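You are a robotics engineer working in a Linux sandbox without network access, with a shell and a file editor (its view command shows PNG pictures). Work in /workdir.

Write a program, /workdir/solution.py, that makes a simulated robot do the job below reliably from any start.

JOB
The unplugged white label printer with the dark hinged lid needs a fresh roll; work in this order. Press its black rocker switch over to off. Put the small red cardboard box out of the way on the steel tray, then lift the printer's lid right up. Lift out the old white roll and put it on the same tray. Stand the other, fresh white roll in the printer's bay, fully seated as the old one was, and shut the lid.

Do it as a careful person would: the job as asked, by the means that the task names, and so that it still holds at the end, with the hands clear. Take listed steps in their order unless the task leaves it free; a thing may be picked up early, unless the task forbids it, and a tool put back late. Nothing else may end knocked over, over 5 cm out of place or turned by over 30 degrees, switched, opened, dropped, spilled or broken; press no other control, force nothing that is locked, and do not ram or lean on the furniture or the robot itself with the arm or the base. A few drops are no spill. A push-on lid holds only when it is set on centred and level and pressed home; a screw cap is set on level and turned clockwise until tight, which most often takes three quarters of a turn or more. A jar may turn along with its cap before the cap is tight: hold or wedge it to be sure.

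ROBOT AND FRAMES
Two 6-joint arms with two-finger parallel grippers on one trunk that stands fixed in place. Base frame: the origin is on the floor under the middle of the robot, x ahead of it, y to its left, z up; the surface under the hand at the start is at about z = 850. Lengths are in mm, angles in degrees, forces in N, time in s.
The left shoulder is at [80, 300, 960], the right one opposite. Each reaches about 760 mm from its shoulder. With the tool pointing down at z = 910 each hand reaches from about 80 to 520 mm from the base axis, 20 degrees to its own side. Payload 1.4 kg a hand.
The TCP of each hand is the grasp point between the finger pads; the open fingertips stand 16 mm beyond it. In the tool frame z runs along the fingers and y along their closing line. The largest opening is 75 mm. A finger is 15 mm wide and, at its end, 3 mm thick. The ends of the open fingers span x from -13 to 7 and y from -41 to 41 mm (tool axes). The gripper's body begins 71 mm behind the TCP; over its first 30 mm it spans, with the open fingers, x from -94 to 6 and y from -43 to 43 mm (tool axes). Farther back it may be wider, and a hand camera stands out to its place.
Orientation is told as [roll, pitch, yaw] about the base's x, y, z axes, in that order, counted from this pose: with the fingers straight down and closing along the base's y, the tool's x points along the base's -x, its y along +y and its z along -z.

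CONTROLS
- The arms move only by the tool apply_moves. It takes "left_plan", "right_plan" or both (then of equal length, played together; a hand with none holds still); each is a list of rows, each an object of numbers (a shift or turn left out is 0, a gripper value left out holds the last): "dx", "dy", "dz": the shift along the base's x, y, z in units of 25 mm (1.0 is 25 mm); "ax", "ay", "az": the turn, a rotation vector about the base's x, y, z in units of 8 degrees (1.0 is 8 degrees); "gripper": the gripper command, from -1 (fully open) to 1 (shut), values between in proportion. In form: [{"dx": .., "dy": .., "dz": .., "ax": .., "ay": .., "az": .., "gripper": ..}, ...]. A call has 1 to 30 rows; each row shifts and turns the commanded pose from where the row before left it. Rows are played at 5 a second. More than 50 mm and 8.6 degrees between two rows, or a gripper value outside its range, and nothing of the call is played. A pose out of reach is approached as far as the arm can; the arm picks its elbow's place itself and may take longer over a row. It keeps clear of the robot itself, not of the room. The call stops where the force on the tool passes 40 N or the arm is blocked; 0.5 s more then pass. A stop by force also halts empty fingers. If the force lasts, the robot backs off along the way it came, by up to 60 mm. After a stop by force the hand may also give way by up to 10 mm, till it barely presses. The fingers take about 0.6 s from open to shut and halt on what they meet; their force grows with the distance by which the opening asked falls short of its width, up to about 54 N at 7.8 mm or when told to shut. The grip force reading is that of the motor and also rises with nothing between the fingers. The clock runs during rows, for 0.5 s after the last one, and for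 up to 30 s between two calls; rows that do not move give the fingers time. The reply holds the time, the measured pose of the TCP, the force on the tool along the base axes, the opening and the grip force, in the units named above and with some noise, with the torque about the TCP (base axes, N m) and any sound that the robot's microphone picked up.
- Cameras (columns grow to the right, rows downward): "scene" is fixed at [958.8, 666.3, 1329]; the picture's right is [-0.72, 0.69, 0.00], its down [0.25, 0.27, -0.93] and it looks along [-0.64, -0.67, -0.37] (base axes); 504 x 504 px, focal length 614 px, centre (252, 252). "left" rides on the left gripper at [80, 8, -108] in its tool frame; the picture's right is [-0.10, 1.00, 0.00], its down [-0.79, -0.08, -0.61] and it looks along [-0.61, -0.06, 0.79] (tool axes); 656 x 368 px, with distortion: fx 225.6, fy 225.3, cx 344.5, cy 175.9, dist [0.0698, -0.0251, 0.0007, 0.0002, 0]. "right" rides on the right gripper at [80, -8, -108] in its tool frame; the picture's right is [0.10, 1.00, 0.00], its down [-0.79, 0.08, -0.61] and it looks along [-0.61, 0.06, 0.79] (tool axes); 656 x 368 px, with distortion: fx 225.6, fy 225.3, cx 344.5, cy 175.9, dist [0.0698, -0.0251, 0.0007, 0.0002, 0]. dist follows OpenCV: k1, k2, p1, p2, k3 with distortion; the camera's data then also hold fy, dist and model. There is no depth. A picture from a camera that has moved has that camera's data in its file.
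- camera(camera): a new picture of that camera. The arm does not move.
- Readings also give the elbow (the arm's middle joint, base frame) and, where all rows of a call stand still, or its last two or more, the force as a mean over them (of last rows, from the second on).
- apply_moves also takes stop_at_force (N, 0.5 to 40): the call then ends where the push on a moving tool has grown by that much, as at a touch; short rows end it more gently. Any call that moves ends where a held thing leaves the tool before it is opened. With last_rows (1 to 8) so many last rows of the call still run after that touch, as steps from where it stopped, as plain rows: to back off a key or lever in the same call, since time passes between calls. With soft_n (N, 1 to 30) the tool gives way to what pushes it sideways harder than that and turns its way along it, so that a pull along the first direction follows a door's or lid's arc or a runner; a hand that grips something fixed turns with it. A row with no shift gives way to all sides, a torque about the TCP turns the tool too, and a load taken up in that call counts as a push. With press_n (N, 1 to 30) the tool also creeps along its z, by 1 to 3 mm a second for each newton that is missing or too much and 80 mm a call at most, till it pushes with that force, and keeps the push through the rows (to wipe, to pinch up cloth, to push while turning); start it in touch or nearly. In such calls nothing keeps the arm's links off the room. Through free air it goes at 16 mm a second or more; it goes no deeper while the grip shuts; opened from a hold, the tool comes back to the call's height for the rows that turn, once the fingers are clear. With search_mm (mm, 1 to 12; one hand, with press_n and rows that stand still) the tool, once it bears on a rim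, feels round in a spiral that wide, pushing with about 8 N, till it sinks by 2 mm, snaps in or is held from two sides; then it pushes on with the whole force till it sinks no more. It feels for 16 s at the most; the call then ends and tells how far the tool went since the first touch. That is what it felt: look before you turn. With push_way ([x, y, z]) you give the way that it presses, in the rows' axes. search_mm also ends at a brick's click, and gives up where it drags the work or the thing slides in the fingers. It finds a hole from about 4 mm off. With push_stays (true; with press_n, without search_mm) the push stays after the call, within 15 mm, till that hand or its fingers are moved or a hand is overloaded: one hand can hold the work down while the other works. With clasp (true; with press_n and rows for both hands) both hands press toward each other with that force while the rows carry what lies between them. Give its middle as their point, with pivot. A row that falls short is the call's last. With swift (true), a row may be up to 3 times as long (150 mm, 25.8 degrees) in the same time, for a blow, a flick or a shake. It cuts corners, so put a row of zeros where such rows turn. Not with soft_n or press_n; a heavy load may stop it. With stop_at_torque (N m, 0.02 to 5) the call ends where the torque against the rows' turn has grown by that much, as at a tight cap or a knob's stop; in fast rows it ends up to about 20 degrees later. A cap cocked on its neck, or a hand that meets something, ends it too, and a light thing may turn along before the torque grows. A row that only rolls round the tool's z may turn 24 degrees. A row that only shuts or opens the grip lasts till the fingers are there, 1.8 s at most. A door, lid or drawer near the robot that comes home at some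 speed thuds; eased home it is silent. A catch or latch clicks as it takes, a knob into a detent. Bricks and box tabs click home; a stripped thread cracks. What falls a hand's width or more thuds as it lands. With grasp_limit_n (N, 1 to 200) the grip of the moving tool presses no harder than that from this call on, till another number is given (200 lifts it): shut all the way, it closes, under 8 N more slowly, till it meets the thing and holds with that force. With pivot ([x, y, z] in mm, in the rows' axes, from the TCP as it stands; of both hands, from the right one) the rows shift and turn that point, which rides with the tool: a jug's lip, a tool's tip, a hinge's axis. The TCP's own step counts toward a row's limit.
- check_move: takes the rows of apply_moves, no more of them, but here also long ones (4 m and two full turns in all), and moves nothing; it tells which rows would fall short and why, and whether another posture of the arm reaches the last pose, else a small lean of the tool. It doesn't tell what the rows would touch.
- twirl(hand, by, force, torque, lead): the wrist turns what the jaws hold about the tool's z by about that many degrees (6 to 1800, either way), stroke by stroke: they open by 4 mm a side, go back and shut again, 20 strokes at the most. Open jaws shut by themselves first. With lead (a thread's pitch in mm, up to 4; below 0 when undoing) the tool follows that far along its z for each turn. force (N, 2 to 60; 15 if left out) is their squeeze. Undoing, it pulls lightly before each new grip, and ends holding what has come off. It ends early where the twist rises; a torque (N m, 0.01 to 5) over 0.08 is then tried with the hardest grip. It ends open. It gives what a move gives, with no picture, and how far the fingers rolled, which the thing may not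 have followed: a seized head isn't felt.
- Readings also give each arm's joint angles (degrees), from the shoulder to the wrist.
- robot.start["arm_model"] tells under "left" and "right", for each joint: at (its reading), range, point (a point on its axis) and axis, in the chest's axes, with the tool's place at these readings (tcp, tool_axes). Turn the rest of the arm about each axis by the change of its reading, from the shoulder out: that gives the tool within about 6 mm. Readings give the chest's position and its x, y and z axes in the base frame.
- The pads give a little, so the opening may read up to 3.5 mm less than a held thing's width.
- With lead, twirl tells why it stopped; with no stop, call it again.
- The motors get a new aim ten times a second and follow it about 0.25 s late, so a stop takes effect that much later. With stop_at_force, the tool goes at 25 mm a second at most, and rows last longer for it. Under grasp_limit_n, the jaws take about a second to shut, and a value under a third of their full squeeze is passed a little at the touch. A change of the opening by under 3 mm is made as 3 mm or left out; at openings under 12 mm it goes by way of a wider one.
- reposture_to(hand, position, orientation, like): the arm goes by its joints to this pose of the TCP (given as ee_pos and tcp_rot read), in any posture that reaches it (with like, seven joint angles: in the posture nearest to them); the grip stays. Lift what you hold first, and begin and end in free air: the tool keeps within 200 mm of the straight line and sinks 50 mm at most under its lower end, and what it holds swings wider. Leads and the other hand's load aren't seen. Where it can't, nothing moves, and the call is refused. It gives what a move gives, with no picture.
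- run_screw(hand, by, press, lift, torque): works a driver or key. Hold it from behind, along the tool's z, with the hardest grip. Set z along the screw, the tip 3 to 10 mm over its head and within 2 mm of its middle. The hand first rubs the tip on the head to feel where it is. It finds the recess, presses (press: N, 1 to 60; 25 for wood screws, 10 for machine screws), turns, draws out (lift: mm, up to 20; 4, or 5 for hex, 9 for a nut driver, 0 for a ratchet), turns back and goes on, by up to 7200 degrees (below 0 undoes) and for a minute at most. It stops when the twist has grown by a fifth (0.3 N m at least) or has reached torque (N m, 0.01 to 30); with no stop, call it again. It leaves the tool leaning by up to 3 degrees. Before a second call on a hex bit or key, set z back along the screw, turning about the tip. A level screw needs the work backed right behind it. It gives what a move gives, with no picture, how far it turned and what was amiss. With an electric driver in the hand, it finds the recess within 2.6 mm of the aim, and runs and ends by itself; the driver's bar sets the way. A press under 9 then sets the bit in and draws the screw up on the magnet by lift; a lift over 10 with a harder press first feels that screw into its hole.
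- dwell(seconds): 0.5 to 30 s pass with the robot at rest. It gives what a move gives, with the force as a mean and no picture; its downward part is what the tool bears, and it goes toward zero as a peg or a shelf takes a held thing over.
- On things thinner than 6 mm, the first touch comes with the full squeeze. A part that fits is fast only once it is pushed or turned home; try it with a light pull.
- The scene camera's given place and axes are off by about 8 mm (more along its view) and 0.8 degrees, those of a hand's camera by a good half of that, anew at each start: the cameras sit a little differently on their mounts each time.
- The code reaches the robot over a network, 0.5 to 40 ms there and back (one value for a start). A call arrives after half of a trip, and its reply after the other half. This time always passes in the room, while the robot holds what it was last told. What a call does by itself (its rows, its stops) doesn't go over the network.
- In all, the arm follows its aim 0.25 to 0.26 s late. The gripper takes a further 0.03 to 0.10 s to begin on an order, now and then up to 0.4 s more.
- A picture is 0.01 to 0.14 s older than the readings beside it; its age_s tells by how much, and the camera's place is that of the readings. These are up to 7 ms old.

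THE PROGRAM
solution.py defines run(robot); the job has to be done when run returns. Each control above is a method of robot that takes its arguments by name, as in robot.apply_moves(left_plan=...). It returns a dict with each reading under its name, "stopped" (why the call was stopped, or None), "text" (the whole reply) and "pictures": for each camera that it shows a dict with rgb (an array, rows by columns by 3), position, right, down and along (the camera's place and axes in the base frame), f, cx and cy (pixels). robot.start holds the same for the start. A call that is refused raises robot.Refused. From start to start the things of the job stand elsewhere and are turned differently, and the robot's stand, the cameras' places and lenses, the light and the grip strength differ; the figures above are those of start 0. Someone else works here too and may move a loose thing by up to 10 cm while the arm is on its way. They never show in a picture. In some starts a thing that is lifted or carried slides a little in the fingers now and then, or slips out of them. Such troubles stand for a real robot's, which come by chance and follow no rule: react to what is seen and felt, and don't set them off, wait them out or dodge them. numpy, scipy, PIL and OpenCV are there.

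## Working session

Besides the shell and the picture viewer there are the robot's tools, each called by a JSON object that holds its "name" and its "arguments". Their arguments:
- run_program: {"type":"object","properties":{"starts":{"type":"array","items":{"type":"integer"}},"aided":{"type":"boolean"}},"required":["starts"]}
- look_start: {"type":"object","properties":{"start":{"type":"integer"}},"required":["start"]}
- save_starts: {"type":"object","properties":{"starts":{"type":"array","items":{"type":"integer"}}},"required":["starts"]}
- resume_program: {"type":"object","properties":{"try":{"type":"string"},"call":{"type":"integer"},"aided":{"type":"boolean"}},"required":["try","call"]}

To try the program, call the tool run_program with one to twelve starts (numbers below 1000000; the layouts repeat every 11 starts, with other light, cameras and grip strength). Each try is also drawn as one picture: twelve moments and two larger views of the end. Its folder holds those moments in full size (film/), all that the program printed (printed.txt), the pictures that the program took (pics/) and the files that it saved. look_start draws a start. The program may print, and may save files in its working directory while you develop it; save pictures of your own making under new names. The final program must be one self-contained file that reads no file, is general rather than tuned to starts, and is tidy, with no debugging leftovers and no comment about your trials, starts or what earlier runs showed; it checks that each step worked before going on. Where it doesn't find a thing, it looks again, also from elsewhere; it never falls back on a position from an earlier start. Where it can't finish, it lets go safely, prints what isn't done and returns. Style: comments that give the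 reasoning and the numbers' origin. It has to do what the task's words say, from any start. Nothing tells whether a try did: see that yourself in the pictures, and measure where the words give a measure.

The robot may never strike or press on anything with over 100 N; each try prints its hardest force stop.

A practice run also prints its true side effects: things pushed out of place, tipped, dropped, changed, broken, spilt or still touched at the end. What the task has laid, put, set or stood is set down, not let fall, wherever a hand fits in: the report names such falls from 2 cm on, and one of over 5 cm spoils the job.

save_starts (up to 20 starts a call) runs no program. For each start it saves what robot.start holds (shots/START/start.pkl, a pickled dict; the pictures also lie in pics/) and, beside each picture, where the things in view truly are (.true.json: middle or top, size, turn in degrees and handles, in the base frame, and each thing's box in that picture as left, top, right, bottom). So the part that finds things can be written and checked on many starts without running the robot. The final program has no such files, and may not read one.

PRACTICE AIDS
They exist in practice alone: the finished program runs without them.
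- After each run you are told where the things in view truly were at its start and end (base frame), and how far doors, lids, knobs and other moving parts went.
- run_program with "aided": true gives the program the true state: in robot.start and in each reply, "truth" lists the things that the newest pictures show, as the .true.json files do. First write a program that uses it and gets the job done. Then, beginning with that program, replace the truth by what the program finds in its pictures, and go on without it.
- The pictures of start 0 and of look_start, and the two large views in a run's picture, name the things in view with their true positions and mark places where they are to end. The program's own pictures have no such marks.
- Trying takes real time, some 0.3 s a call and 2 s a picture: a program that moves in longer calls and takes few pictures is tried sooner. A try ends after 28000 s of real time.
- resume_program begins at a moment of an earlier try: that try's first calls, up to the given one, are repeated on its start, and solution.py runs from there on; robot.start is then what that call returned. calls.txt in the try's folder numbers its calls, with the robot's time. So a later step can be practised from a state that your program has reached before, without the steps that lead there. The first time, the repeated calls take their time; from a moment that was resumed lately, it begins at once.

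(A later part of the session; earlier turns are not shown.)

```bash
cd /workdir/dev; cat mk.sh; wc -l src/*.py; cat src/00* 2>/dev/null; cat src/10_geom.py src/20_shapes.py
```

```text
#!/bin/bash
cd /workdir/dev; cat src/*.py "$@" > ../solution.py
  127 src/10_geom.py
   91 src/20_shapes.py
  180 src/30_view.py
  168 src/40_arm.py
  133 src/50_world.py
  153 src/55_find.py
   47 src/60_plan.py
  899 total
import itertools

import cv2
import numpy as np
from scipy.ndimage import map_coordinates
from scipy.optimize import least_squares
from scipy.spatial import ConvexHull
from scipy.spatial.transform import Rotation

# ---------------------------------------------------------------------------
# Poses are 4x4 matrices; lengths are in mm, angles in degrees.
# ---------------------------------------------------------------------------
X, Y, Z = np.eye(3)
norm = np.linalg.norm
inv = np.linalg.inv


def pose(rot=None, pos=(0, 0, 0)):
    T = np.eye(4)
    if rot is not None:
        T[:3, :3] = rot
    T[:3, 3] = pos
    return T


def turn(vec):
    return Rotation.from_rotvec(vec, degrees=True).as_matrix()


def rotvec(rot):
    return Rotation.from_matrix(rot).as_rotvec(degrees=True)


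def shift(*vec):
    return pose(None, vec[0] if len(vec) == 1 else vec)


def about(vec, pivot):
    """The motion that turns by the rotation vector about the pivot."""
    rot = turn(vec)
    return pose(rot, pivot - rot @ pivot)


def level(pos, yaw=0.0):
    return pose(turn(Z * yaw), pos)


def yaw_of(T):
    return np.degrees(np.arctan2(T[1, 0], T[0, 0]))


def at(T, points=(0, 0, 0)):
    return np.asarray(points, float) @ T[:3, :3].T + T[:3, 3]


def unit(v):
    return v / norm(v, axis=-1, keepdims=True)


def gap(a, b):
    """Shift and rotation vector that take pose a to pose b."""
    return b[:3, 3] - a[:3, 3], rotvec(b[:3, :3] @ a[:3, :3].T)


def blend(a, b, t):
    d, w = gap(a, b)
    return pose(turn(w * t) @ a[:3, :3], at(a) + d * t)


def grid(*axes):
    return np.array(list(itertools.product(*axes)), float)


class Solid:
    """A convex part. Its tint names the channel in which it is brighter than
    what lies round it; a part without a tint only hides others."""

    def __init__(self, corners, tint=None):
        self.corners, self.tint = np.asarray(corners, float), tint
        hull = ConvexHull(self.corners)
        self.faces = hull.equations
        self.planes = np.unique(hull.equations.round(5), axis=0)
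        self.edges = np.array([(i, j, *np.delete(hull.simplices[i], k))
                               for i, row in enumerate(hull.neighbors) for k, j in enumerate(row)])

    def moved(self, T):
        return Solid(at(T, self.corners), self.tint)

    def depth(self, points):
        """How far the points lie outside (a lower bound; negative inside)."""
        return (points @ self.planes[:, :3].T + self.planes[:, 3]).max(-1)

    def outline(self, eye, step):
        """Points on the silhouette, `step` radians apart, each with the
        edge's direction and the way out of the silhouette."""
        front = self.faces[:, :3] @ eye + self.faces[:, 3] > 0
        rim = self.edges[front[self.edges[:, 0]] & ~front[self.edges[:, 1]]]
        out = [np.zeros((0, 9))]
        for a, b in self.corners[rim[:, 2:]]:
            angle = norm(unit(a - eye) - unit(b - eye))
            if angle > 0.4 * step:
                n = max(1, int(angle / step))
                away = unit(np.cross(a - eye, b - eye))
                away *= np.sign(away @ (a - self.corners.mean(0)))
                points = a + np.outer((np.arange(n) + 0.5) / n, b - a)
                out.append(np.c_[points, np.tile(np.r_[unit(b - a), away], (n, 1))])
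        return np.vstack(out)

    def hides(self, eye, points):
        """Whether the sight line to each point runs through the part."""
        start = self.planes[:, :3] @ eye + self.planes[:, 3] + 0.3   # grazing lines pass
        slope = (points - eye) @ self.planes[:, :3].T
        t = -start / np.where(abs(slope) < 1e-9, 1e-9, slope)
        enter = np.where(slope < 0, t, 0).max(1)
        leave = np.where(slope >= 0, t, 1).min(1)
        return np.maximum(enter, 0) < np.minimum(leave, 1)


def block(xs, ys, zs, tint=None, frame=np.eye(4)):
    return Solid(at(frame, grid(xs, ys, zs)), tint)


def drum(radius, zs, tint=None, sides=28):
    angles = np.arange(sides) * 2 * np.pi / sides
    return Solid([(radius * np.cos(a), radius * np.sin(a), z) for a in angles for z in zs], tint)




# ---------------------------------------------------------------------------
# Shapes. The sizes are those of the things themselves, measured in pictures;
# each frame has its origin under the thing's middle, on what it stands on.
# ---------------------------------------------------------------------------
BENCH = 850.0

# The printer's nose points along its -y and the hinge lies at its +y end.
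PANEL = pose(turn(X * 32.2), (0, -105, 20.6))   # the sloping front: y up the slope, z out of it
BAY = np.array([0, 55, 59.0])                   # middle of the bay's floor, 68 mm square
HINGE = np.array([0, 103, 82.0])
LID_TOP, LID_OPEN = 125.0, 100.0
BODY = Solid([(x, y, z) for x in (-60, 60)
              for y, z in ((-105, 17), (-105, 20.6), (-48.4, 56.2), (105, 56.2), (105, 17))], "white")
HEAD = block((-40, 40), (-7, 12.2), (56, 72.4), "blue")
WELL = block((-40, 40), (16, 95.5), (56, 80), "dark")
PRINT_KEY = block((-3.1, 20), (10.4, 21.7), (1.2, 4.9), "blue", PANEL)
SWITCH = Solid(at(PANEL, np.r_[grid((32.6, 53.2), (8.6, 39.8), (0, 0.5)), grid((35, 50), (12.4, 35), (6.5,))]), "dark")
ROCKER = np.array([42.7, 24.3, 7.3])            # middle of its face on the panel; I below it, O above
PRINTER = [BODY, HEAD, WELL, PRINT_KEY, SWITCH,
           block((-50.8, 14.9), (35.3, 53.3), (0, 0.8), "dark", PANEL),      # display
           block((-12.4, 12.4), (-45.7, -6), (56, 56.7), "dark")]            # label chute
CORD = block((-10, 125), (105, 180), (0, 70))                                # loop and plug, behind the hinge
HOOD = block((-44, 44), (13, 99.5), (82, 124.5), "dark")
TAB = block((-24, 24), (-4.7, 14), (98, 102), "dark")
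LID = [HOOD, TAB]

BOX = [block((-34.8, 34.8), (-17.3, 17.3), (0.3, 17.5), "red")]   # 70 x 35 x 18 with soft edges

ROLL_HEIGHT, CORE_RADIUS = 45.6, 11.0
ROLL = [drum(27.2, (0.5, 45), "paper"), drum(CORE_RADIUS, (ROLL_HEIGHT - 0.1, ROLL_HEIGHT + 0.1), "core", 16)]

TRAY_HALF, TRAY_FLOOR, TRAY_RIM = np.array([90, 130.0]), 2.0, 25.0
# The walls are thin; they count as thick as their place is unsure.
TRAY_WALLS = ([block((s * 94, s * 83), (-134, 134), (0, TRAY_RIM)) for s in (1, -1)]
              + [block((-94, 94), (s * 134, s * 123), (0, TRAY_RIM)) for s in (1, -1)])


def swung(angle):
    """The lid's pose in the printer's frame."""
    return about(-X * angle, HINGE)


def plain(shape, T):
    """The shape at pose T as mere obstacles."""
    return [Solid(at(T, part.corners)) for part in shape]


# A finger's cross-sections in the tool frame, from its tip back: z, the span
# in x, and the span in y counted outward from its pad.
FINGER = [(14, (-5, 6.7), (-0.4, 2.2)), (-14.4, (-27.4, 8.1), (-0.4, 6.2)),
          (-42, (-35, 8.1), (-1.1, 17.7)), (-68, (-80, 8.1), (-1.1, 22))]
TIP = 15.0   # where the fingertips touch, 1 mm beyond their dark outline
OPEN = 75.0


def finger_sections(width, side):
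    return [(grid(xs, ys, (z,)) + Y * width / 2) * (1, side, 1) for z, xs, ys in FINGER]


def gripper(width):
    """What the hand's own camera sees of it."""
    parts = [block((-94, 9), (-width / 2 - 33, width / 2 + 33), (-75, -40))]
    for side in (1, -1):
        tip, knee, root, _ = finger_sections(width, side)
        seam = np.r_[knee + Z, knee - Z]
        parts += [Solid(np.r_[tip, knee], "dark"), Solid(np.r_[knee, root], "dark"),
                  Solid(seam + 0.5 * np.sign(seam - seam.mean(0)))]
    return parts


def tip_corners(rot, width=0.0):
    """The corners of both fingertips, from the TCP, for the tool's axes `rot`."""
    return at(pose(rot), grid((-6, 7), (-width / 2 - 2.5, width / 2 + 2.5), (TIP,)))


def hand_points(width):
    """Points that cover the hand, each with the room it should be given: the
    fingertips are placed to 2 mm, the parts farther back less well."""
    points = []
    for side in (1, -1):
        sections = [np.r_[s, (s[:2] + s[2:]) / 2] for s in finger_sections(width, side)]
        for a, b in zip(sections, sections[1:]):
            points += [a + (b - a) * t for t in (0, 0.25, 0.5, 0.75)]
    points = np.vstack(points)
    fingers = np.c_[points, np.interp(points[:, 2], (-60, TIP), (7, 1.5))]
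    body = grid(np.linspace(-94, 6, 6), np.linspace(-43, 43, 5), (-71, -101), (10,))
    wrist = [(-44, 0, z, 50) for z in (-130, -166, -200)]
    camera = [(x, 0, -108, room) for x, room in ((25, 16), (45, 16), (62, 18), (80, 27))]
    return np.vstack([fingers, body, wrist, camera])
```

```bash
cd /workdir/dev; cat src/30_view.py src/40_arm.py
```

```text
# ---------------------------------------------------------------------------
# Seeing: outlines of known shapes are fitted to the edges of a picture.
# ---------------------------------------------------------------------------
# Each tint is a mix of R, G and B, scaled so that a clear edge of that kind
# has a slope of 1 a pixel or more under the room's yellow light.
TINTS = {"dark": np.array([-0.5, -0.5, 0]) / 9, "white": np.array([1, -0.72, 0.15]) / 4.5,
         "blue": np.array([-1, 0, 1]) / 7, "red": np.array([1, -1.5, 0]) / 9,
         "core": np.array([0, -0.6, -0.4]) / 7, "paper": np.array([1, -0.88, 0.1]) / 2.8}


class View:
    """A picture and the pose of its camera (x right, y down, z along)."""

    def __init__(self, picture):
        self.rgb = picture["rgb"].astype(np.float32)
        self.focal = np.array([picture["f"], picture.get("fy", picture["f"])])
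        self.centre = np.array([picture["cx"], picture["cy"]]) - 0.5   # pixel centres are whole numbers here
        self.dist = np.array(picture.get("dist", np.zeros(5)), float)
        axes = np.array([picture["right"], picture["down"], picture["along"]]).T
        self.given = pose(Rotation.from_matrix(axes).as_matrix(), picture["position"])
        self.pose = self.given
        self.open = np.ones(self.rgb.shape[:2], np.uint8)   # 0 where the own gripper is
        self.others = []                                    # solids that may stand in the way
        self._channels = {}

    def channel(self, tint, blur=0.7):
        if (tint, blur) not in self._channels:
            mixed = self.rgb @ TINTS[tint].astype(np.float32)
            self._channels[tint, blur] = cv2.GaussianBlur(mixed, (0, 0), blur)
        return self._channels[tint, blur]

    def project(self, points):
        """Pixels of points; far outside the picture for what the lens cannot
        see (its polynomial folds back beyond a radius of 1.9)."""
        p = (points - self.pose[:3, 3]) @ self.pose[:3, :3]
        xy = p[..., :2] / np.maximum(p[..., 2:], 1e-3)
        x, y = xy[..., 0], xy[..., 1]
        r2 = np.minimum(x * x + y * y, 3.6)
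        k1, k2, p1, p2, k3 = self.dist
        gain = 1 + r2 * (k1 + r2 * (k2 + r2 * k3))
        skew = np.stack([2 * p1 * x * y + p2 * (r2 + 2 * x * x), p1 * (r2 + 2 * y * y) + 2 * p2 * x * y], -1)
        return np.clip((xy * gain[..., None] + skew * (r2 < 3.6)[..., None]) * self.focal + self.centre, -3e3, 3e3)

    def rays(self, pixels):
        matrix = np.array([[self.focal[0], 0, self.centre[0]], [0, self.focal[1], self.centre[1]], [0, 0, 1]])
        xy = cv2.undistortPoints(np.array(pixels, float).reshape(-1, 1, 2), matrix, self.dist)[:, 0]
        return unit(np.c_[xy, np.ones(len(xy))]) @ self.pose[:3, :3].T

    def cover(self, solids):
        """Masks what the solids hide, with 2 pixels to spare."""
        for solid in solids:
            rim = solid.outline(at(self.pose), 0.03)[:, :3]
            pixels = self.project(np.r_[rim, solid.corners])
            hull = cv2.convexHull(np.rint(pixels).astype(np.int32))
            cv2.fillConvexPoly(self.open, hull, 0)
            cv2.polylines(self.open, [hull], True, 0, 4)

    def on_level(self, pixels, z):
        """Where the pixels' rays meet the height z (10 m off if they never do)."""
        rays, eye = self.rays(pixels), at(self.pose)
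        reach = (z - eye[2]) / np.where(abs(rays[:, 2]) < 1e-6, 1e-6, rays[:, 2])
        return eye + rays * np.where(reach > 0, np.minimum(reach, 1e4), 1e4)[:, None]

    def shows(self, pixels):
        h, w = self.open.shape
        u, v = np.rint(pixels).astype(int).T
        inside = (u > 2) & (u < w - 3) & (v > 2) & (v < h - 3)
        return (inside & (self.open[np.clip(v, 0, h - 1), np.clip(u, 0, w - 1)] > 0)).T

    def sees(self, points):
        seen = self.shows(self.project(points))
        for solid in self.others:
            seen &= ~solid.hides(at(self.pose), points)
        return seen

    def colours(self, points):
        u, v = self.project(points).T
        return np.stack([map_coordinates(self.rgb[..., c], [v, u], order=1, mode="nearest").T for c in range(3)], -1)

    def blobs(self, mask, least):
        """Pixel lists of the mask's patches, the largest first."""
        _, labels, stats, _ = cv2.connectedComponentsWithStats(mask.astype(np.uint8) & self.open)
        areas = stats[:, cv2.CC_STAT_AREA]
        return [np.argwhere(labels == i)[:, ::-1] for i in np.argsort(-areas) if i and areas[i] >= least]


class Outline:
    """The visible edge points of a shape that stands at pose T."""

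    def __init__(self, view, shape, T, spacing=3.5):
        eye = at(inv(T), at(view.pose))
        rows, tints = [], []
        for part in shape:
            if part.tint:
                found = part.outline(eye, spacing / view.focal[0])
                for other in shape:
                    if other is not part:
                        found = found[~other.hides(eye, found[:, :3])]
                rows.append(found)
                tints += [part.tint] * len(found)
        rows = np.vstack(rows)
        points = at(T, rows[:, :3])
        keep = view.sees(points)
        self.view, self.share = view, keep.mean() if len(keep) else 0.0
        self.points, self.tints, rows = points[keep], np.array(tints)[keep], rows[keep]
        self.pixels = view.project(self.points)
        self.along = unit(view.project(self.points + rows[:, 3:6] @ T[:3, :3].T * 0.2) - self.pixels)
        outside = view.project(self.points + rows[:, 6:] @ T[:3, :3].T * 0.2) - self.pixels
        self.normals = self.along[:, ::-1] * (1, -1)
        self.normals *= np.sign((self.normals * outside).sum(1))[:, None]

    def sample(self, pixels, blur):
        """Each point's own channel at pixels[point, ...]."""
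        values = np.zeros(pixels.shape[:-1])
        for tint in set(self.tints):
            own = self.tints == tint
            values[own] = map_coordinates(self.view.channel(tint, blur), [pixels[own][..., 1], pixels[own][..., 0]],
                                          order=1, mode="nearest")
        return values

    def edges(self, reach):
        """Offset (pixels, outward) and strength (0 to 1) of the best edge
        within reach of each point; near edges are preferred."""
        t = np.arange(-reach - 1, reach + 1.1, 0.5)
        line = self.pixels[:, None] + self.normals[:, None] * t[:, None]
        profile = np.mean([self.sample(line + self.along[:, None] * s, 0.7) for s in (-1, 0, 1)], 0)
        slope = (profile[:, :-2] - profile[:, 2:]) * self.view.shows(line[:, 1:-1])
        left, mid, right = slope[:, :-2], slope[:, 1:-1], slope[:, 2:]
        peaks = (mid >= left) & (mid >= right) & (mid > 0)
        best = (peaks * np.sqrt(np.clip(mid, 0, 4)) / (1 + (t[2:-2] / reach) ** 2)).argmax(1)
        pick = np.arange(len(best)), best
        bend = np.minimum(left[pick] - 2 * mid[pick] + right[pick], -1e-6)
        offset = t[2:-2][best] + np.clip(0.25 * (left[pick] - right[pick]) / bend, -0.5, 0.5)
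        return offset, np.clip(mid[pick], 0, 1) * peaks[pick]

    def scores(self, motions, blur):
        """How well the outline lies on edges after each of many motions."""
        moved = np.einsum("mij,nj->nmi", motions[:, :3, :3], self.points) + motions[:, :3, 3]
        pixels = self.view.project(moved)
        step = self.normals[:, None] * blur
        contrast = self.sample(pixels - step, blur) - self.sample(pixels + step, blur)
        return (np.clip(contrast / 2, -0.3, 1) * self.view.shows(pixels)).mean(0)


class Fit:
    """A shape's pose, moved till its outline lies on the picture's edges.

    The pose may turn about `pivot` and shift, along the base's axes, by about
    `sigma` (3 angles, 3 lengths; or their covariance) from `prior`; `moved` is
    what it did. `match` is the share of the visible outline that was found,
    `count` the number of those points and `info` the picture's inverse
    covariance for the six motions."""

    def __init__(self, view, shape, T, sigma, pivot=None, prior=None, reaches=(7, 5, 3, 2, 2)):
        prior = T if prior is None else prior
        local = at(inv(prior), at(prior) if pivot is None else pivot)
        self.pose, self.match, self.count, self.share = T, 0.0, 0, 0.0
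        stiffness = inv(sigma if np.ndim(sigma) == 2 else np.diag(np.square(sigma, dtype=float)))
        for reach in reaches:
            line = Outline(view, shape, T)
            if len(line.points) < 8:
                return
            offset, strength = line.edges(reach)
            centre = at(T, local)
            moves = [np.cross(np.radians(a), line.points - centre) for a in (X, Y, Z)] + [X, Y, Z]
            slopes = np.stack([((view.project(line.points + 0.05 * m) - line.pixels) * line.normals).sum(1) / 0.05
                               for m in moves], 1)
            moved = np.r_[gap(prior, T)[1], centre - at(prior, local)]
            step = np.zeros(6)
            for scale in reach * np.array([0.6, 0.4, 0.3, 0.3]):
                # Neighbouring points err alike, so each counts as 1.5 px of noise.
                weight = strength / (1 + ((offset - slopes @ step) / scale) ** 2) ** 2 / 1.5 ** 2
                self.info = slopes.T @ (slopes * weight[:, None])
                step = np.linalg.solve(self.info + stiffness, slopes.T @ (weight * offset) - stiffness @ moved)
            T = shift(step[3:]) @ about(step[:3], centre) @ T
        found = (abs(offset - slopes @ step) < 1.2) * np.clip(2 * strength - 0.3, 0, 1)
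        self.pose, self.match, self.count, self.share = T, found.mean(), found.sum(), line.share
        self.moved = moved + step




# ---------------------------------------------------------------------------
# The arms.
# ---------------------------------------------------------------------------
# Link lengths as robot.start["arm_model"] gives them: the first axis, the
# shoulder 20 mm out from it, upper arm, forearm (cranked by 13.76 degrees),
# the wrist's link and the TCP as seen from the wrist's middle.
ROOT, SHOULDER, UPPER, FORE, CRANK, WRIST = np.array([60, 300, 960.0]), 20.0, 264.0, 252.25, 13.76, 74.18
TCP = np.array([44.0, 0, 166.1])
LOWEST, HIGHEST = np.array([-148, -88, 2, -88, 2, -118]), np.array([173, 118, 175, 88, 178, 118])
DOWN = np.diag([-1.0, 1, -1])


class Trouble(Exception):
    """A step cannot be finished."""


def aimed(heading, tilt, roll=0.0):
    """The tool's axes when it leans from straight down toward a heading."""
    return turn(Z * heading) @ turn(-Y * tilt) @ DOWN @ turn(Z * roll)


def forward(side, q):
    steps = ((ROOT * (1, side, 1), -side * q[0] * Z), (SHOULDER * X, q[1] * Y), (UPPER * Z, (q[2] - CRANK) * Y),
             (FORE * Z, (q[3] + CRANK) * Y), (WRIST * Z, -side * (q[4] - 90) * X), (0 * Z, -side * q[5] * Z))
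    T = np.eye(4)
    for (offset, _), rot in zip(steps, turn([vec for _, vec in steps])):
        T = T @ pose(rot, offset)
    return T @ shift(TCP)


def inverse(side, T):
    """Joint angles for poses (elbow up), and by how many mm each is in reach."""
    x, z = T[..., :3, 0], T[..., :3, 2]
    wrist = T[..., :3, 3] - T[..., :3, :3] @ TCP - ROOT * (1, side, 1)
    heading = np.arctan2(wrist[..., 1], wrist[..., 0])
    out = np.stack([np.cos(heading), np.sin(heading), 0 * heading], -1)
    lean = np.arcsin(np.clip((z * np.cross(Z, out)).sum(-1), -1, 1))
    pitch = np.arctan2((z * out).sum(-1), z[..., 2]) % (2 * np.pi)
    far = norm(wrist[..., :2], axis=-1) - SHOULDER - WRIST * np.sin(pitch)
    high = wrist[..., 2] - WRIST * np.cos(pitch)
    span = np.hypot(far, high)
    bend = np.arccos(np.clip((span ** 2 - UPPER ** 2 - FORE ** 2) / (2 * UPPER * FORE), -1, 1))
    lift = np.arctan2(far, high) - np.arctan2(FORE * np.sin(bend), UPPER + FORE * np.cos(bend))
    elbow = bend + np.radians(CRANK)
    unrolled = out * np.cos(pitch)[..., None] - Z * np.sin(pitch)[..., None]
    roll = np.arctan2((np.cross(unrolled, x) * z).sum(-1), (unrolled * x).sum(-1))
    q = np.stack([-side * heading, lift, elbow, pitch - lift - elbow, np.pi / 2 + side * lean, -side * roll], -1)
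    return np.degrees(q), UPPER + FORE - span


class Arm:
    """One arm, steered by its true pose.

    Each joint sticks until its aim leads it by about `band` degrees, and its
    load shifts that by `bias`. The lead is added to every aim, and both
    figures are learnt from how far the joint stops short in free air.
    `error` (six joint offsets, a turn and a shift of the stand) leads from the
    readings to the true pose; World keeps it up to date."""

    BACKLASH = 0.14   # the first joint's link trails its motor by this many degrees

    def __init__(self, robot, name):
        self.robot, self.name, self.side = robot, name, 1 if name == "left" else -1
        self.error = np.zeros(12)
        self.motors, self.slack, self.travelled = None, 0.0, 0.0
        self.read(robot.start)
        self.sent, self.way = forward(self.side, self.q), np.zeros(6)
        self.bias, self.band = np.zeros(6), np.array([0.36, 0.57, 0.58, 0.45, 0.35, 0.3])
        self.doubt = np.tile(np.diag([0.5, 0.12]) ** 2, (6, 1, 1))
        self.mount = np.eye(4)              # the camera in the tool's frame
        self.load, self.hold = None, None   # the thing in the hand, and the tool in that thing's frame
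        self.home = pose(aimed(0, 15), (350, 300 * self.side, 1030))

    def read(self, reply):
        motors = np.delete(reply[self.name + "_joint angles"], 2)   # the third reading is a dummy
        if self.motors is not None:
            self.slack = np.clip(self.slack + self.motors[0] - motors[0], -self.BACKLASH, self.BACKLASH)
            self.travelled += norm(motors - self.motors)
        self.motors, self.q = motors, motors + self.slack * np.eye(6)[0]
        self.width = reply[self.name + "_gripper_width"]
        self.force = np.array(reply[self.name + "_contact_force"])
        self.reply = reply

    def stand(self, error):
        return shift(error[9:]) @ about(error[6:9], ROOT * (1, self.side, 1))

    def pose_at(self, q, error=None):
        error = self.error if error is None else error
        return self.stand(error) @ forward(self.side, q + error[:6])

    @property
    def pose(self):
        return self.pose_at(self.q)

    def joints(self, poses):
        return inverse(self.side, inv(self.stand(self.error)) @ poses)[0] - self.error[:6]

    def ease(self, poses):
        """1 for poses well within reach and joint ranges, below 0 for those
        too near the limits for the aim to lead (8 mm, 3 degrees). A twisted
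        wrist costs a little."""
        q, spare = inverse(self.side, inv(self.stand(self.error)) @ poses)
        play = np.minimum(q - self.error[:6] - LOWEST, HIGHEST - q + self.error[:6]).min(-1)
        twist = abs(q[..., 4] - 90) + abs(q[..., 5]) / 2
        return np.minimum(np.minimum((spare - 8) / 25, (play - 3) / 10), 1) * (1 - twist / 1000)

    def send(self, rows, **options):
        """Plays rows; tells whether they ran to their end."""
        for first in range(0, len(rows), 30):
            self.read(self.robot.apply_moves(**{self.name + "_plan": rows[first:first + 30]}, **options))
            if self.reply["stopped"]:
                self.sent, self.way = forward(self.side, self.q), np.zeros(6)
                self.doubt[:, 0, 0] += 0.7 ** 2
                return False
        return True

    def play(self, path, width=None, free=True, **options):
        """Runs through joint angles, one row each."""
        rows, last = [], self.q
        for q in path:
            self.way = np.clip(self.way + (q - last) / 0.04, -1, 1)
            aim = forward(self.side, q + self.bias + self.band * self.way)
            d, w = gap(self.sent, aim)
            parts = int(max(norm(d) / 48, norm(w) / 8.4)) + 1   # a row's limits
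            row = dict(zip(("dx", "dy", "dz", "ax", "ay", "az"), map(float, np.r_[d / 25, w / 8] / parts)))
            rows += [row if width is None else {**row, "gripper": float(1 - 2 * width / OPEN)}] * parts
            self.sent, last = aim, q
        start = self.q
        done = self.send(rows + [{"dx": 0.0}], **options)
        if done and free:
            self.learn(last - self.q, abs(last - start))
        return done

    def learn(self, short, moved):
        """A Kalman step for the bias and band of each joint that was driven."""
        self.doubt[:, 0, 0] += 0.05 ** 2 + 0.03 ** 2 * moved
        for j in np.flatnonzero(abs(self.way) == 1):
            h = np.array([1, self.way[j]])
            gain = self.doubt[j] @ h / (h @ self.doubt[j] @ h + 0.07 ** 2)
            self.bias[j] = np.clip(self.bias[j] + gain[0] * short[j], -3, 3)
            self.band[j] = np.clip(self.band[j] + gain[1] * short[j], 0.1, 1.1)
            self.doubt[j] -= np.outer(gain, h @ self.doubt[j])

    def line(self, goal, step=12.0, **options):
        """Goes straight to a pose, `step` mm a row at most."""
        start = self.pose
        d, w = gap(start, goal)
        path = [blend(start, goal, t) for t in pacing(max(norm(d), 4 * norm(w)), step)]
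        return self.play(self.joints(np.array(path)), **options)

    def settle(self, goal, within=1.2):
        """Takes out what is left of the way to a pose in free air."""
        for _ in range(4):
            if norm(gap(self.pose, goal)[0]) < within:
                break
            self.line(goal, 6)
        return norm(gap(self.pose, goal)[0])

    def grip(self, width, **options):
        return self.send([{"gripper": float(1 - 2 * width / OPEN)}], **options)


def pacing(length, step):
    """Shares of a way for rows that start and end gently."""
    rows = int(np.ceil(length / step * np.pi / 2)) or 1
    return (1 - np.cos(np.pi * np.arange(1, rows + 1) / rows)) / 2
```

```bash
cd /workdir/dev; cat src/50_world.py src/55_find.py src/60_plan.py
```

```text
# ---------------------------------------------------------------------------
# The world: where the printer is and where the cameras truly are.
# ---------------------------------------------------------------------------
def search(view, shape, poses, motions, blur, sigma, best=2):
    """Fits a shape from the best few of many rough guesses (each pose after
    each motion) and returns the best fit, or None."""
    guesses = []
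    for T in poses:
        line = Outline(view, shape, T, 6)
        if len(line.points) > 6:
            scores = line.scores(motions, blur) * min(1, 0.5 + line.share)
            guesses.append((scores.max(), motions[scores.argmax()] @ T))
    guesses.sort(key=lambda guess: -guess[0])
    return max((Fit(view, shape, T, sigma) for _, T in guesses[:best]), key=lambda fit: fit.match, default=None)


def slides(reach, step):
    span = np.arange(-reach, reach + 0.1, step)
    return np.array([shift(d) for d in grid(span, span, (0,))])


class World:
    """A Kalman filter over the printer's place (x, y, yaw), the scene camera's
    error and both arms' errors. Every picture that shows the printer tells
    where its camera is relative to it, and so where the fingers are."""

    # How far an arm's joints (degrees) and stand (degrees, mm) may be off.
    ARM_DOUBT = np.array([0.7, 1.3, 1.3, 1.9, 1.5, 2.2, 0.3, 0.8, 0.3, 5, 3, 2.5])

    def __init__(self, robot, arms, things):
        self.robot, self.arms = robot, arms
        self.state = np.zeros(33)
        self.slots = {"scene": slice(3, 9), "left": slice(9, 21), "right": slice(21, 33)}
        self.cov = np.diag(np.r_[30, 30, 10, [0.8] * 3, [8] * 3, self.ARM_DOUBT, self.ARM_DOUBT] ** 2)
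        self.known, self.lid, self.tray, self.things = False, 0.0, None, things
        for arm in arms:
            arm.error = self.state[self.slots[arm.name]]
            self.find_mount(arm, View(robot.start["pictures"][arm.name]))

    def find_mount(self, arm, view):
        """The camera may sit a centimetre off its given place on the hand; the
        outline of the open fingers in its picture tells where it is."""
        view.pose = inv(forward(arm.side, arm.motors)) @ view.given
        shape, span = gripper(min(arm.width, OPEN)), np.arange(-13.5, 14, 1.5)
        shifts = np.array([shift(d) for d in grid(span, span, span)])
        rough = shifts[Outline(view, shape, np.eye(4)).scores(shifts, 2).argmax()]
        fit = Fit(view, shape, rough, [0.3] * 3 + [4] * 3, at(view.pose), np.eye(4))
        arm.mount = inv(fit.pose) @ view.pose if fit.match > 0.6 else view.pose

    def printer_at(self, state):
        return level((state[0], state[1], BENCH), state[2])

    @property
    def printer(self):
        return self.printer_at(self.state)

    def loose(self, but=None):
        """The loose things as obstacles, where they were last seen or put."""
        return [part for thing in self.things if thing is not but and thing.pose is not None
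                for part in plain(thing.shape[:1], thing.pose)]

    def fixed(self):
        return plain([BODY, HEAD, WELL, PRINT_KEY, SWITCH, CORD], self.printer) if self.known else []

    def obstacles(self, but=None):
        lid = plain(LID, self.printer @ swung(self.lid)) if self.known else []
        return self.fixed() + lid + self.loose(but) + ([] if self.tray is None else plain(TRAY_WALLS, self.tray))

    def look(self, arm=None):
        """A new picture from a hand's camera or the scene's, with its true pose."""
        name = arm.name if arm else "scene"
        view, slot = View(self.robot.camera(camera=name)["pictures"][name]), self.slots[name]
        if arm:
            # The errors drift with the posture: 0.15 degrees over 50 of travel.
            self.cov[slot, slot] += np.diag(np.r_[[0.15] * 6, [0] * 3, [0.4] * 3] ** 2) * (arm.travelled / 50 + 0.05)
            arm.travelled, view.pose = 0.0, arm.mount
            view.cover(gripper(arm.width))
            if arm.load:
                arm.load.pose = arm.pose @ inv(arm.hold)
            view.place = lambda state, q=arm.q: arm.pose_at(q, state[slot]) @ arm.mount
        else:
            view.place = lambda state: shift(state[slot][3:]) @ about(state[slot][:3], at(view.given)) @ view.given
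        view.pose, view.others = view.place(self.state), self.loose()
        view.anchored = (self.known and self.register(view)) or (self.find_printer(view) and self.register(view))
        view.others = []
        return view

    def printer_shape(self):
        return PRINTER + plain(LID, swung(self.lid))

    def register(self, view):
        """Updates the filter from the printer's outline in a picture."""
        P, eye, shape = self.printer, at(view.pose), self.printer_shape()
        slopes = np.zeros((6, len(self.state)))
        for i, nudge in enumerate(np.eye(len(self.state)) * 0.01):
            motion = view.pose @ inv(view.place(self.state + nudge)) @ self.printer_at(self.state + nudge) @ inv(P)
            slopes[:, i] = np.r_[rotvec(motion[:3, :3]), at(motion, eye) - eye] / 0.01
        spread = slopes @ self.cov @ slopes.T + np.diag([0.05] * 3 + [0.3] * 3) ** 2
        line = Outline(view, shape, P, 7)
        if len(line.points) < 15:
            return False
        reach = np.clip(3 * np.sqrt(np.diag(spread)[:3].max()), 1.5, 8)
        span = np.linspace(-reach, reach, 15)
        turns = np.array([about(w, eye) for w in grid(span, span, span[::2]) @ view.pose[:3, :3].T])
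        fits = [Fit(view, shape, T, spread, eye, P) for T in (P, turns[line.scores(turns, 2.5).argmax()] @ P)]
        fit = max(fits, key=lambda fit: fit.match)
        view.match = fit.match
        if fit.match < 0.65 or fit.count < 30 or fit.moved @ inv(spread) @ fit.moved > 60:
            return False
        gain = self.cov @ slopes.T @ inv(spread)
        self.state += gain @ fit.moved
        self.cov -= gain @ (spread - inv(fit.info + inv(spread))) @ gain.T
        view.pose, self.known = view.place(self.state), True
        return True

    def find_printer(self, view):
        """Looks for the printer anywhere in a picture, by its blue print head."""
        red, green, blue = view.rgb.transpose(2, 0, 1)
        head, fits = HEAD.corners.mean(0), []
        for blob in view.blobs((blue > 1.1 * red + 4) & (blue > 0.92 * green) & (blue > 30), 12)[:4]:
            spot = view.on_level([blob.mean(0)], BENCH + head[2])[0]
            if 250 < spot[0] < 800 and abs(spot[1]) < 550:
                poses = [level(spot, yaw) @ shift(-head) for yaw in range(0, 360, 10)]
                fits.append(search(view, self.printer_shape(), poses, slides(24, 4), 3, [2.5, 2.5, 8, 15, 15, 8], 3))
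        fit = max(filter(None, fits), key=lambda fit: fit.match * min(fit.count, 90), default=None)
        if fit is None or fit.match < 0.72 or fit.count < 70:
            return False
        self.state[:3] = *at(fit.pose)[:2], yaw_of(fit.pose)
        self.cov[:3], self.cov[:, :3] = 0, 0
        self.cov[:3, :3] = np.diag([25, 25, 6.0]) ** 2
        return True


# ---------------------------------------------------------------------------
# Finding the loose things and the state of the printer's parts.
# Colours are told by their ratios, which the light changes little: green over
# red is about 0.3 on the box, 0.6 on a roll's core, 0.75 on the steel tray,
# 0.85 on white and 1 on the bench.
# ---------------------------------------------------------------------------
def ratios(rgb):
    return rgb[..., 1] / (rgb[..., 0] + 1), rgb[..., 2] / (rgb[..., 0] + 1)


def is_red(rgb):
    return (ratios(rgb)[0] < 0.47) & (rgb[..., 0] > 45)


def is_brown(rgb):
    green, blue = ratios(rgb)
    return (green > 0.48) & (green < 0.71) & (blue < 0.34) & (rgb[..., 0] > 45)


def inside(T, point, half):
    """Whether a point lies over the rectangle of these half sizes round pose T."""
    return (abs(at(inv(T), point)[:2]) < half).all()


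def ring(radius, z, n=12):
    angles = np.arange(n) * 2 * np.pi / n
    return np.c_[radius * np.cos(angles), radius * np.sin(angles), np.full(n, z)]


def resting_spots(world, view, pixel, rise):
    """Where a pixel's ray runs `rise` mm over a surface that a thing can rest on."""
    P = world.printer
    surfaces = [(0.0, None, None), (56.2, P @ shift(0, 28, 0), (62, 79))]
    surfaces.append((LID_TOP, P @ shift(0, 57, 0), (52, 52)) if world.lid < 10 else (BAY[2], P @ shift(BAY), (22, 22)))
    spots = []
    for height, frame, half in surfaces:
        spot = view.on_level([pixel], BENCH + height + rise)[0] - Z * rise
        if frame is not None:
            fits = inside(frame, spot, half) and (height > 57 or not inside(P @ shift(BAY), spot, (40, 40)))
        else:
            fits = 300 < spot[0] < 800 and abs(spot[1]) < 650 and not inside(P, spot, (60, 105))
            if world.tray is not None and inside(world.tray, spot, TRAY_HALF):
                spot = view.on_level([pixel], BENCH + TRAY_FLOOR + rise)[0] - Z * rise
        if fits:
            spots.append(spot)
    return spots


def overlap(view, solid, pixels):
    """Intersection over union of a solid's visible silhouette and the hull of some pixels."""
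    masks = np.zeros((2, *view.open.shape), np.uint8)
    for mask, points in zip(masks, (np.rint(view.project(solid.corners)), pixels)):
        cv2.fillConvexPoly(mask, cv2.convexHull(points.astype(np.int32)), 1)
    masks &= view.open
    return masks.all(0).sum() / masks.any(0).sum()


def best_of(fits):
    """The best fit as a list, which is empty if there is none."""
    return sorted(filter(None, fits), key=lambda fit: -fit.match)[:1]


def see_boxes(world, view):
    """Fits of the box on the red patches of a picture."""
    mask = cv2.morphologyEx(is_red(view.rgb).astype(np.uint8), cv2.MORPH_CLOSE, np.ones((5, 5)))
    found = []
    for blob in view.blobs(mask, 40)[:6]:
        hull, fits = cv2.convexHull(blob)[:, 0], []
        rays = view.rays(hull)
        for spot in resting_spots(world, view, hull.mean(0), 9):
            # The box is 35 to 80 mm across, whichever way it is seen.
            if 28 < norm(rays[:, None] - rays, axis=-1).max() * norm(spot - at(view.pose)) < 130:
                poses = [level(spot, yaw) for yaw in range(0, 180, 10)]
                fits.append(search(view, BOX, poses, slides(24, 3), 2, [1, 1, 8, 8, 8, 2], 3))
        found += best_of(fit for fit in fits if fit and fit.match > 0.68 and fit.count > 14 and fit.share > 0.5
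                         and overlap(view, BOX[0].moved(fit.pose), hull) > (0.55 if fit.match > 0.85 else 0.72))
    return found


def see_rolls(world, view):
    """Fits of a roll on the brown patches that have a core's size and a white ring."""
    found = []
    for blob in view.blobs(is_brown(view.rgb), 12)[:40]:
        fits = []
        for spot in resting_spots(world, view, blob.mean(0), ROLL_HEIGHT):
            T = level(spot)
            if at(view.pose)[2] < spot[2] + ROLL_HEIGHT or overlap(view, ROLL[1].moved(T), blob) < 0.5:
                continue
            around = at(T, ring(20, ROLL_HEIGHT))
            around = view.colours(around[view.sees(around)])
            core = view.rgb[blob[:, 1], blob[:, 0]].mean(0)
            if len(around) >= 4 and (around[:, 2] > 1.5 * core[2]).mean() > 0.7:
                fits.append(search(view, ROLL, [T], slides(9, 1.5), 1.5, [1, 1, 1, 6, 6, 2.5]))
        found += best_of(fit for fit in fits if fit and fit.match > 0.45 and fit.count > 12)
    return found


def see_rocker(world, view):
    """The rocker's angle, +7 when on and -7 when off, or None if it cannot be told.

    Its O and I lie 12 mm apart; seen from the side, the one that stands
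    higher seems shifted across the rocker."""
    F, across = world.printer @ PANEL, []
    eye = at(inv(F), at(view.pose)) - ROCKER
    for up in (-6, 6):
        patch = ROCKER + grid(np.arange(-4.5, 4.6, 0.5), np.arange(-4, 4.1, 0.5) + up, (0,))
        light = view.colours(at(F, patch))[:, 0]
        if not view.sees(at(F, patch)).all() or np.ptp(light) < 30 or abs(eye[0]) < 0.4 * eye[2]:
            return None
        weight = np.maximum(light - (light.min() + light.max()) / 2, 0)
        across.append(weight @ patch[:, 0] / weight.sum())
    return np.degrees((across[0] - across[1]) * eye[2] / eye[0] / 12)


def see_tray(world, views):
    """The tray's best score (up to 2) and pose.

    The pictures are laid onto the plane of its rim. There the tray is a
    rectangle that is not green, with green bench round it."""
    cell, xs, ys = 4, np.arange(240, 860, 4), np.arange(-700, 700, 4)
    spots, votes = grid(xs, ys, (BENCH + TRAY_RIM,)), 0
    for view in views:
        view.others = world.fixed() + plain(LID, world.printer @ swung(world.lid)) + world.loose()
        votes = votes + view.sees(spots) * np.clip((0.87 - ratios(view.colours(spots))[0]) / 0.05, -1, 1)
        view.others = []
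    votes = np.clip(votes, -1, 1).reshape(len(xs), len(ys)).astype(np.float32)
    span = np.arange(-180, 181, cell)
    best = (-np.inf, None)
    for yaw in range(0, 180, 3):
        beyond = (abs(at(inv(level((0, 0, 0), yaw)), grid(span, span, (0,)))[:, :2]) - TRAY_HALF).max(1)
        floor, rim, bench = beyond < -16, (beyond < 0) & (beyond >= -16), (beyond >= 0) & (beyond < 16)
        kernel = 0.5 * floor / floor.sum() + 0.5 * rim / rim.sum() - bench / bench.sum()
        scores = cv2.filter2D(votes, -1, kernel.reshape(len(span), -1).astype(np.float32), borderType=cv2.BORDER_CONSTANT)
        scores[(xs < 380) | (xs > 700)] = -2
        i, j = np.unravel_index(scores.argmax(), scores.shape)
        best = max(best, (scores[i, j], level((xs[i], ys[j], BENCH), yaw)), key=lambda pair: pair[0])
    return best


def see_lid(world, view):
    """The lid's angle whose outline lies best on a picture's edges, and that score."""
    view.others = plain(PRINTER, world.printer) + world.loose()

    def score(angle, blur):
        line = Outline(view, LID, world.printer @ swung(angle))
        return line.scores(np.eye(4)[None], blur)[0] * min(1, len(line.points) / 30) if len(line.points) else 0

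    rough = max(range(0, 101, 4), key=lambda angle: score(angle, 2.5))
    angle = max(np.clip(rough + np.arange(-4, 5), -2, LID_OPEN + 4), key=lambda angle: score(angle, 1.2))
    best, view.others = score(angle, 1.2), []
    return float(angle), best


# ---------------------------------------------------------------------------
# Ways through the room.
# ---------------------------------------------------------------------------
def room(poses, points, solids):
    """For each pose, the least clearance (mm) that the points (x, y, z, room
    due) have beyond their due, to the bench and the solids."""
    spots = np.einsum("...ij,mj->...mi", poses[..., :3, :3], points[:, :3]) + poses[..., None, :3, 3]
    clear = spots[..., 2] - BENCH
    for solid in solids:
        clear = np.minimum(clear, solid.depth(spots))
    return (clear - points[:, 3]).min(-1)


def legs(arm, poses, step):
    """Joint angles, one per row, that lead from the present pose through the others."""
    stops, path = [arm.q, *arm.joints(np.array(poses))], []
    for a, b in zip(stops, stops[1:]):
        d, w = gap(arm.pose_at(a), arm.pose_at(b))
        path += [a + (b - a) * t for t in pacing(max(norm(d), 4 * norm(w), 4 * abs(b - a).max()), step)]
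    return path


def travel(arm, goal, points, solids, step=32.0, **options):
    """Goes to a pose by the shortest of some ways (direct, or over points that
    lie higher and nearer to the robot) that keeps clear of the solids."""
    start = arm.pose
    ways = [[]]
    for up, back in grid((0, 25, 50, 90, 140), (0, 40, 90, 150)):
        away = shift(-back, 0, up)
        ways += [[away @ blend(start, goal, t)] for t in (0, 0.5, 1)]
        top = max(at(start)[2], at(goal)[2]) + up
        ways.append([shift(-back, 0, top - at(T)[2]) @ T for T in (start, goal)])
    ways.sort(key=lambda way: norm(np.diff([at(T) for T in (start, *way, goal)], axis=0), axis=1).sum() + 20 * len(way))
    # Near its ends the way cannot have more room than they have.
    ends = room(np.array([start, goal]), points, solids)
    for way in ways:
        if way and arm.ease(np.array(way)).min() < 0:
            continue
        poses = np.array([arm.pose_at(q) for q in legs(arm, [*way, goal], 14)])
        wanted = np.full(len(poses), 14.0)
        for T, clear in zip((start, goal), ends):
            wanted = np.minimum(wanted, clear - 1.5 + 0.15 * norm(poses[:, :3, 3] - at(T), axis=1))
        if (room(poses, points, solids) >= wanted).all():
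            return arm.play(legs(arm, [*way, goal], step), **options)
    raise Trouble(f"the {arm.name} hand finds no clear way")
```

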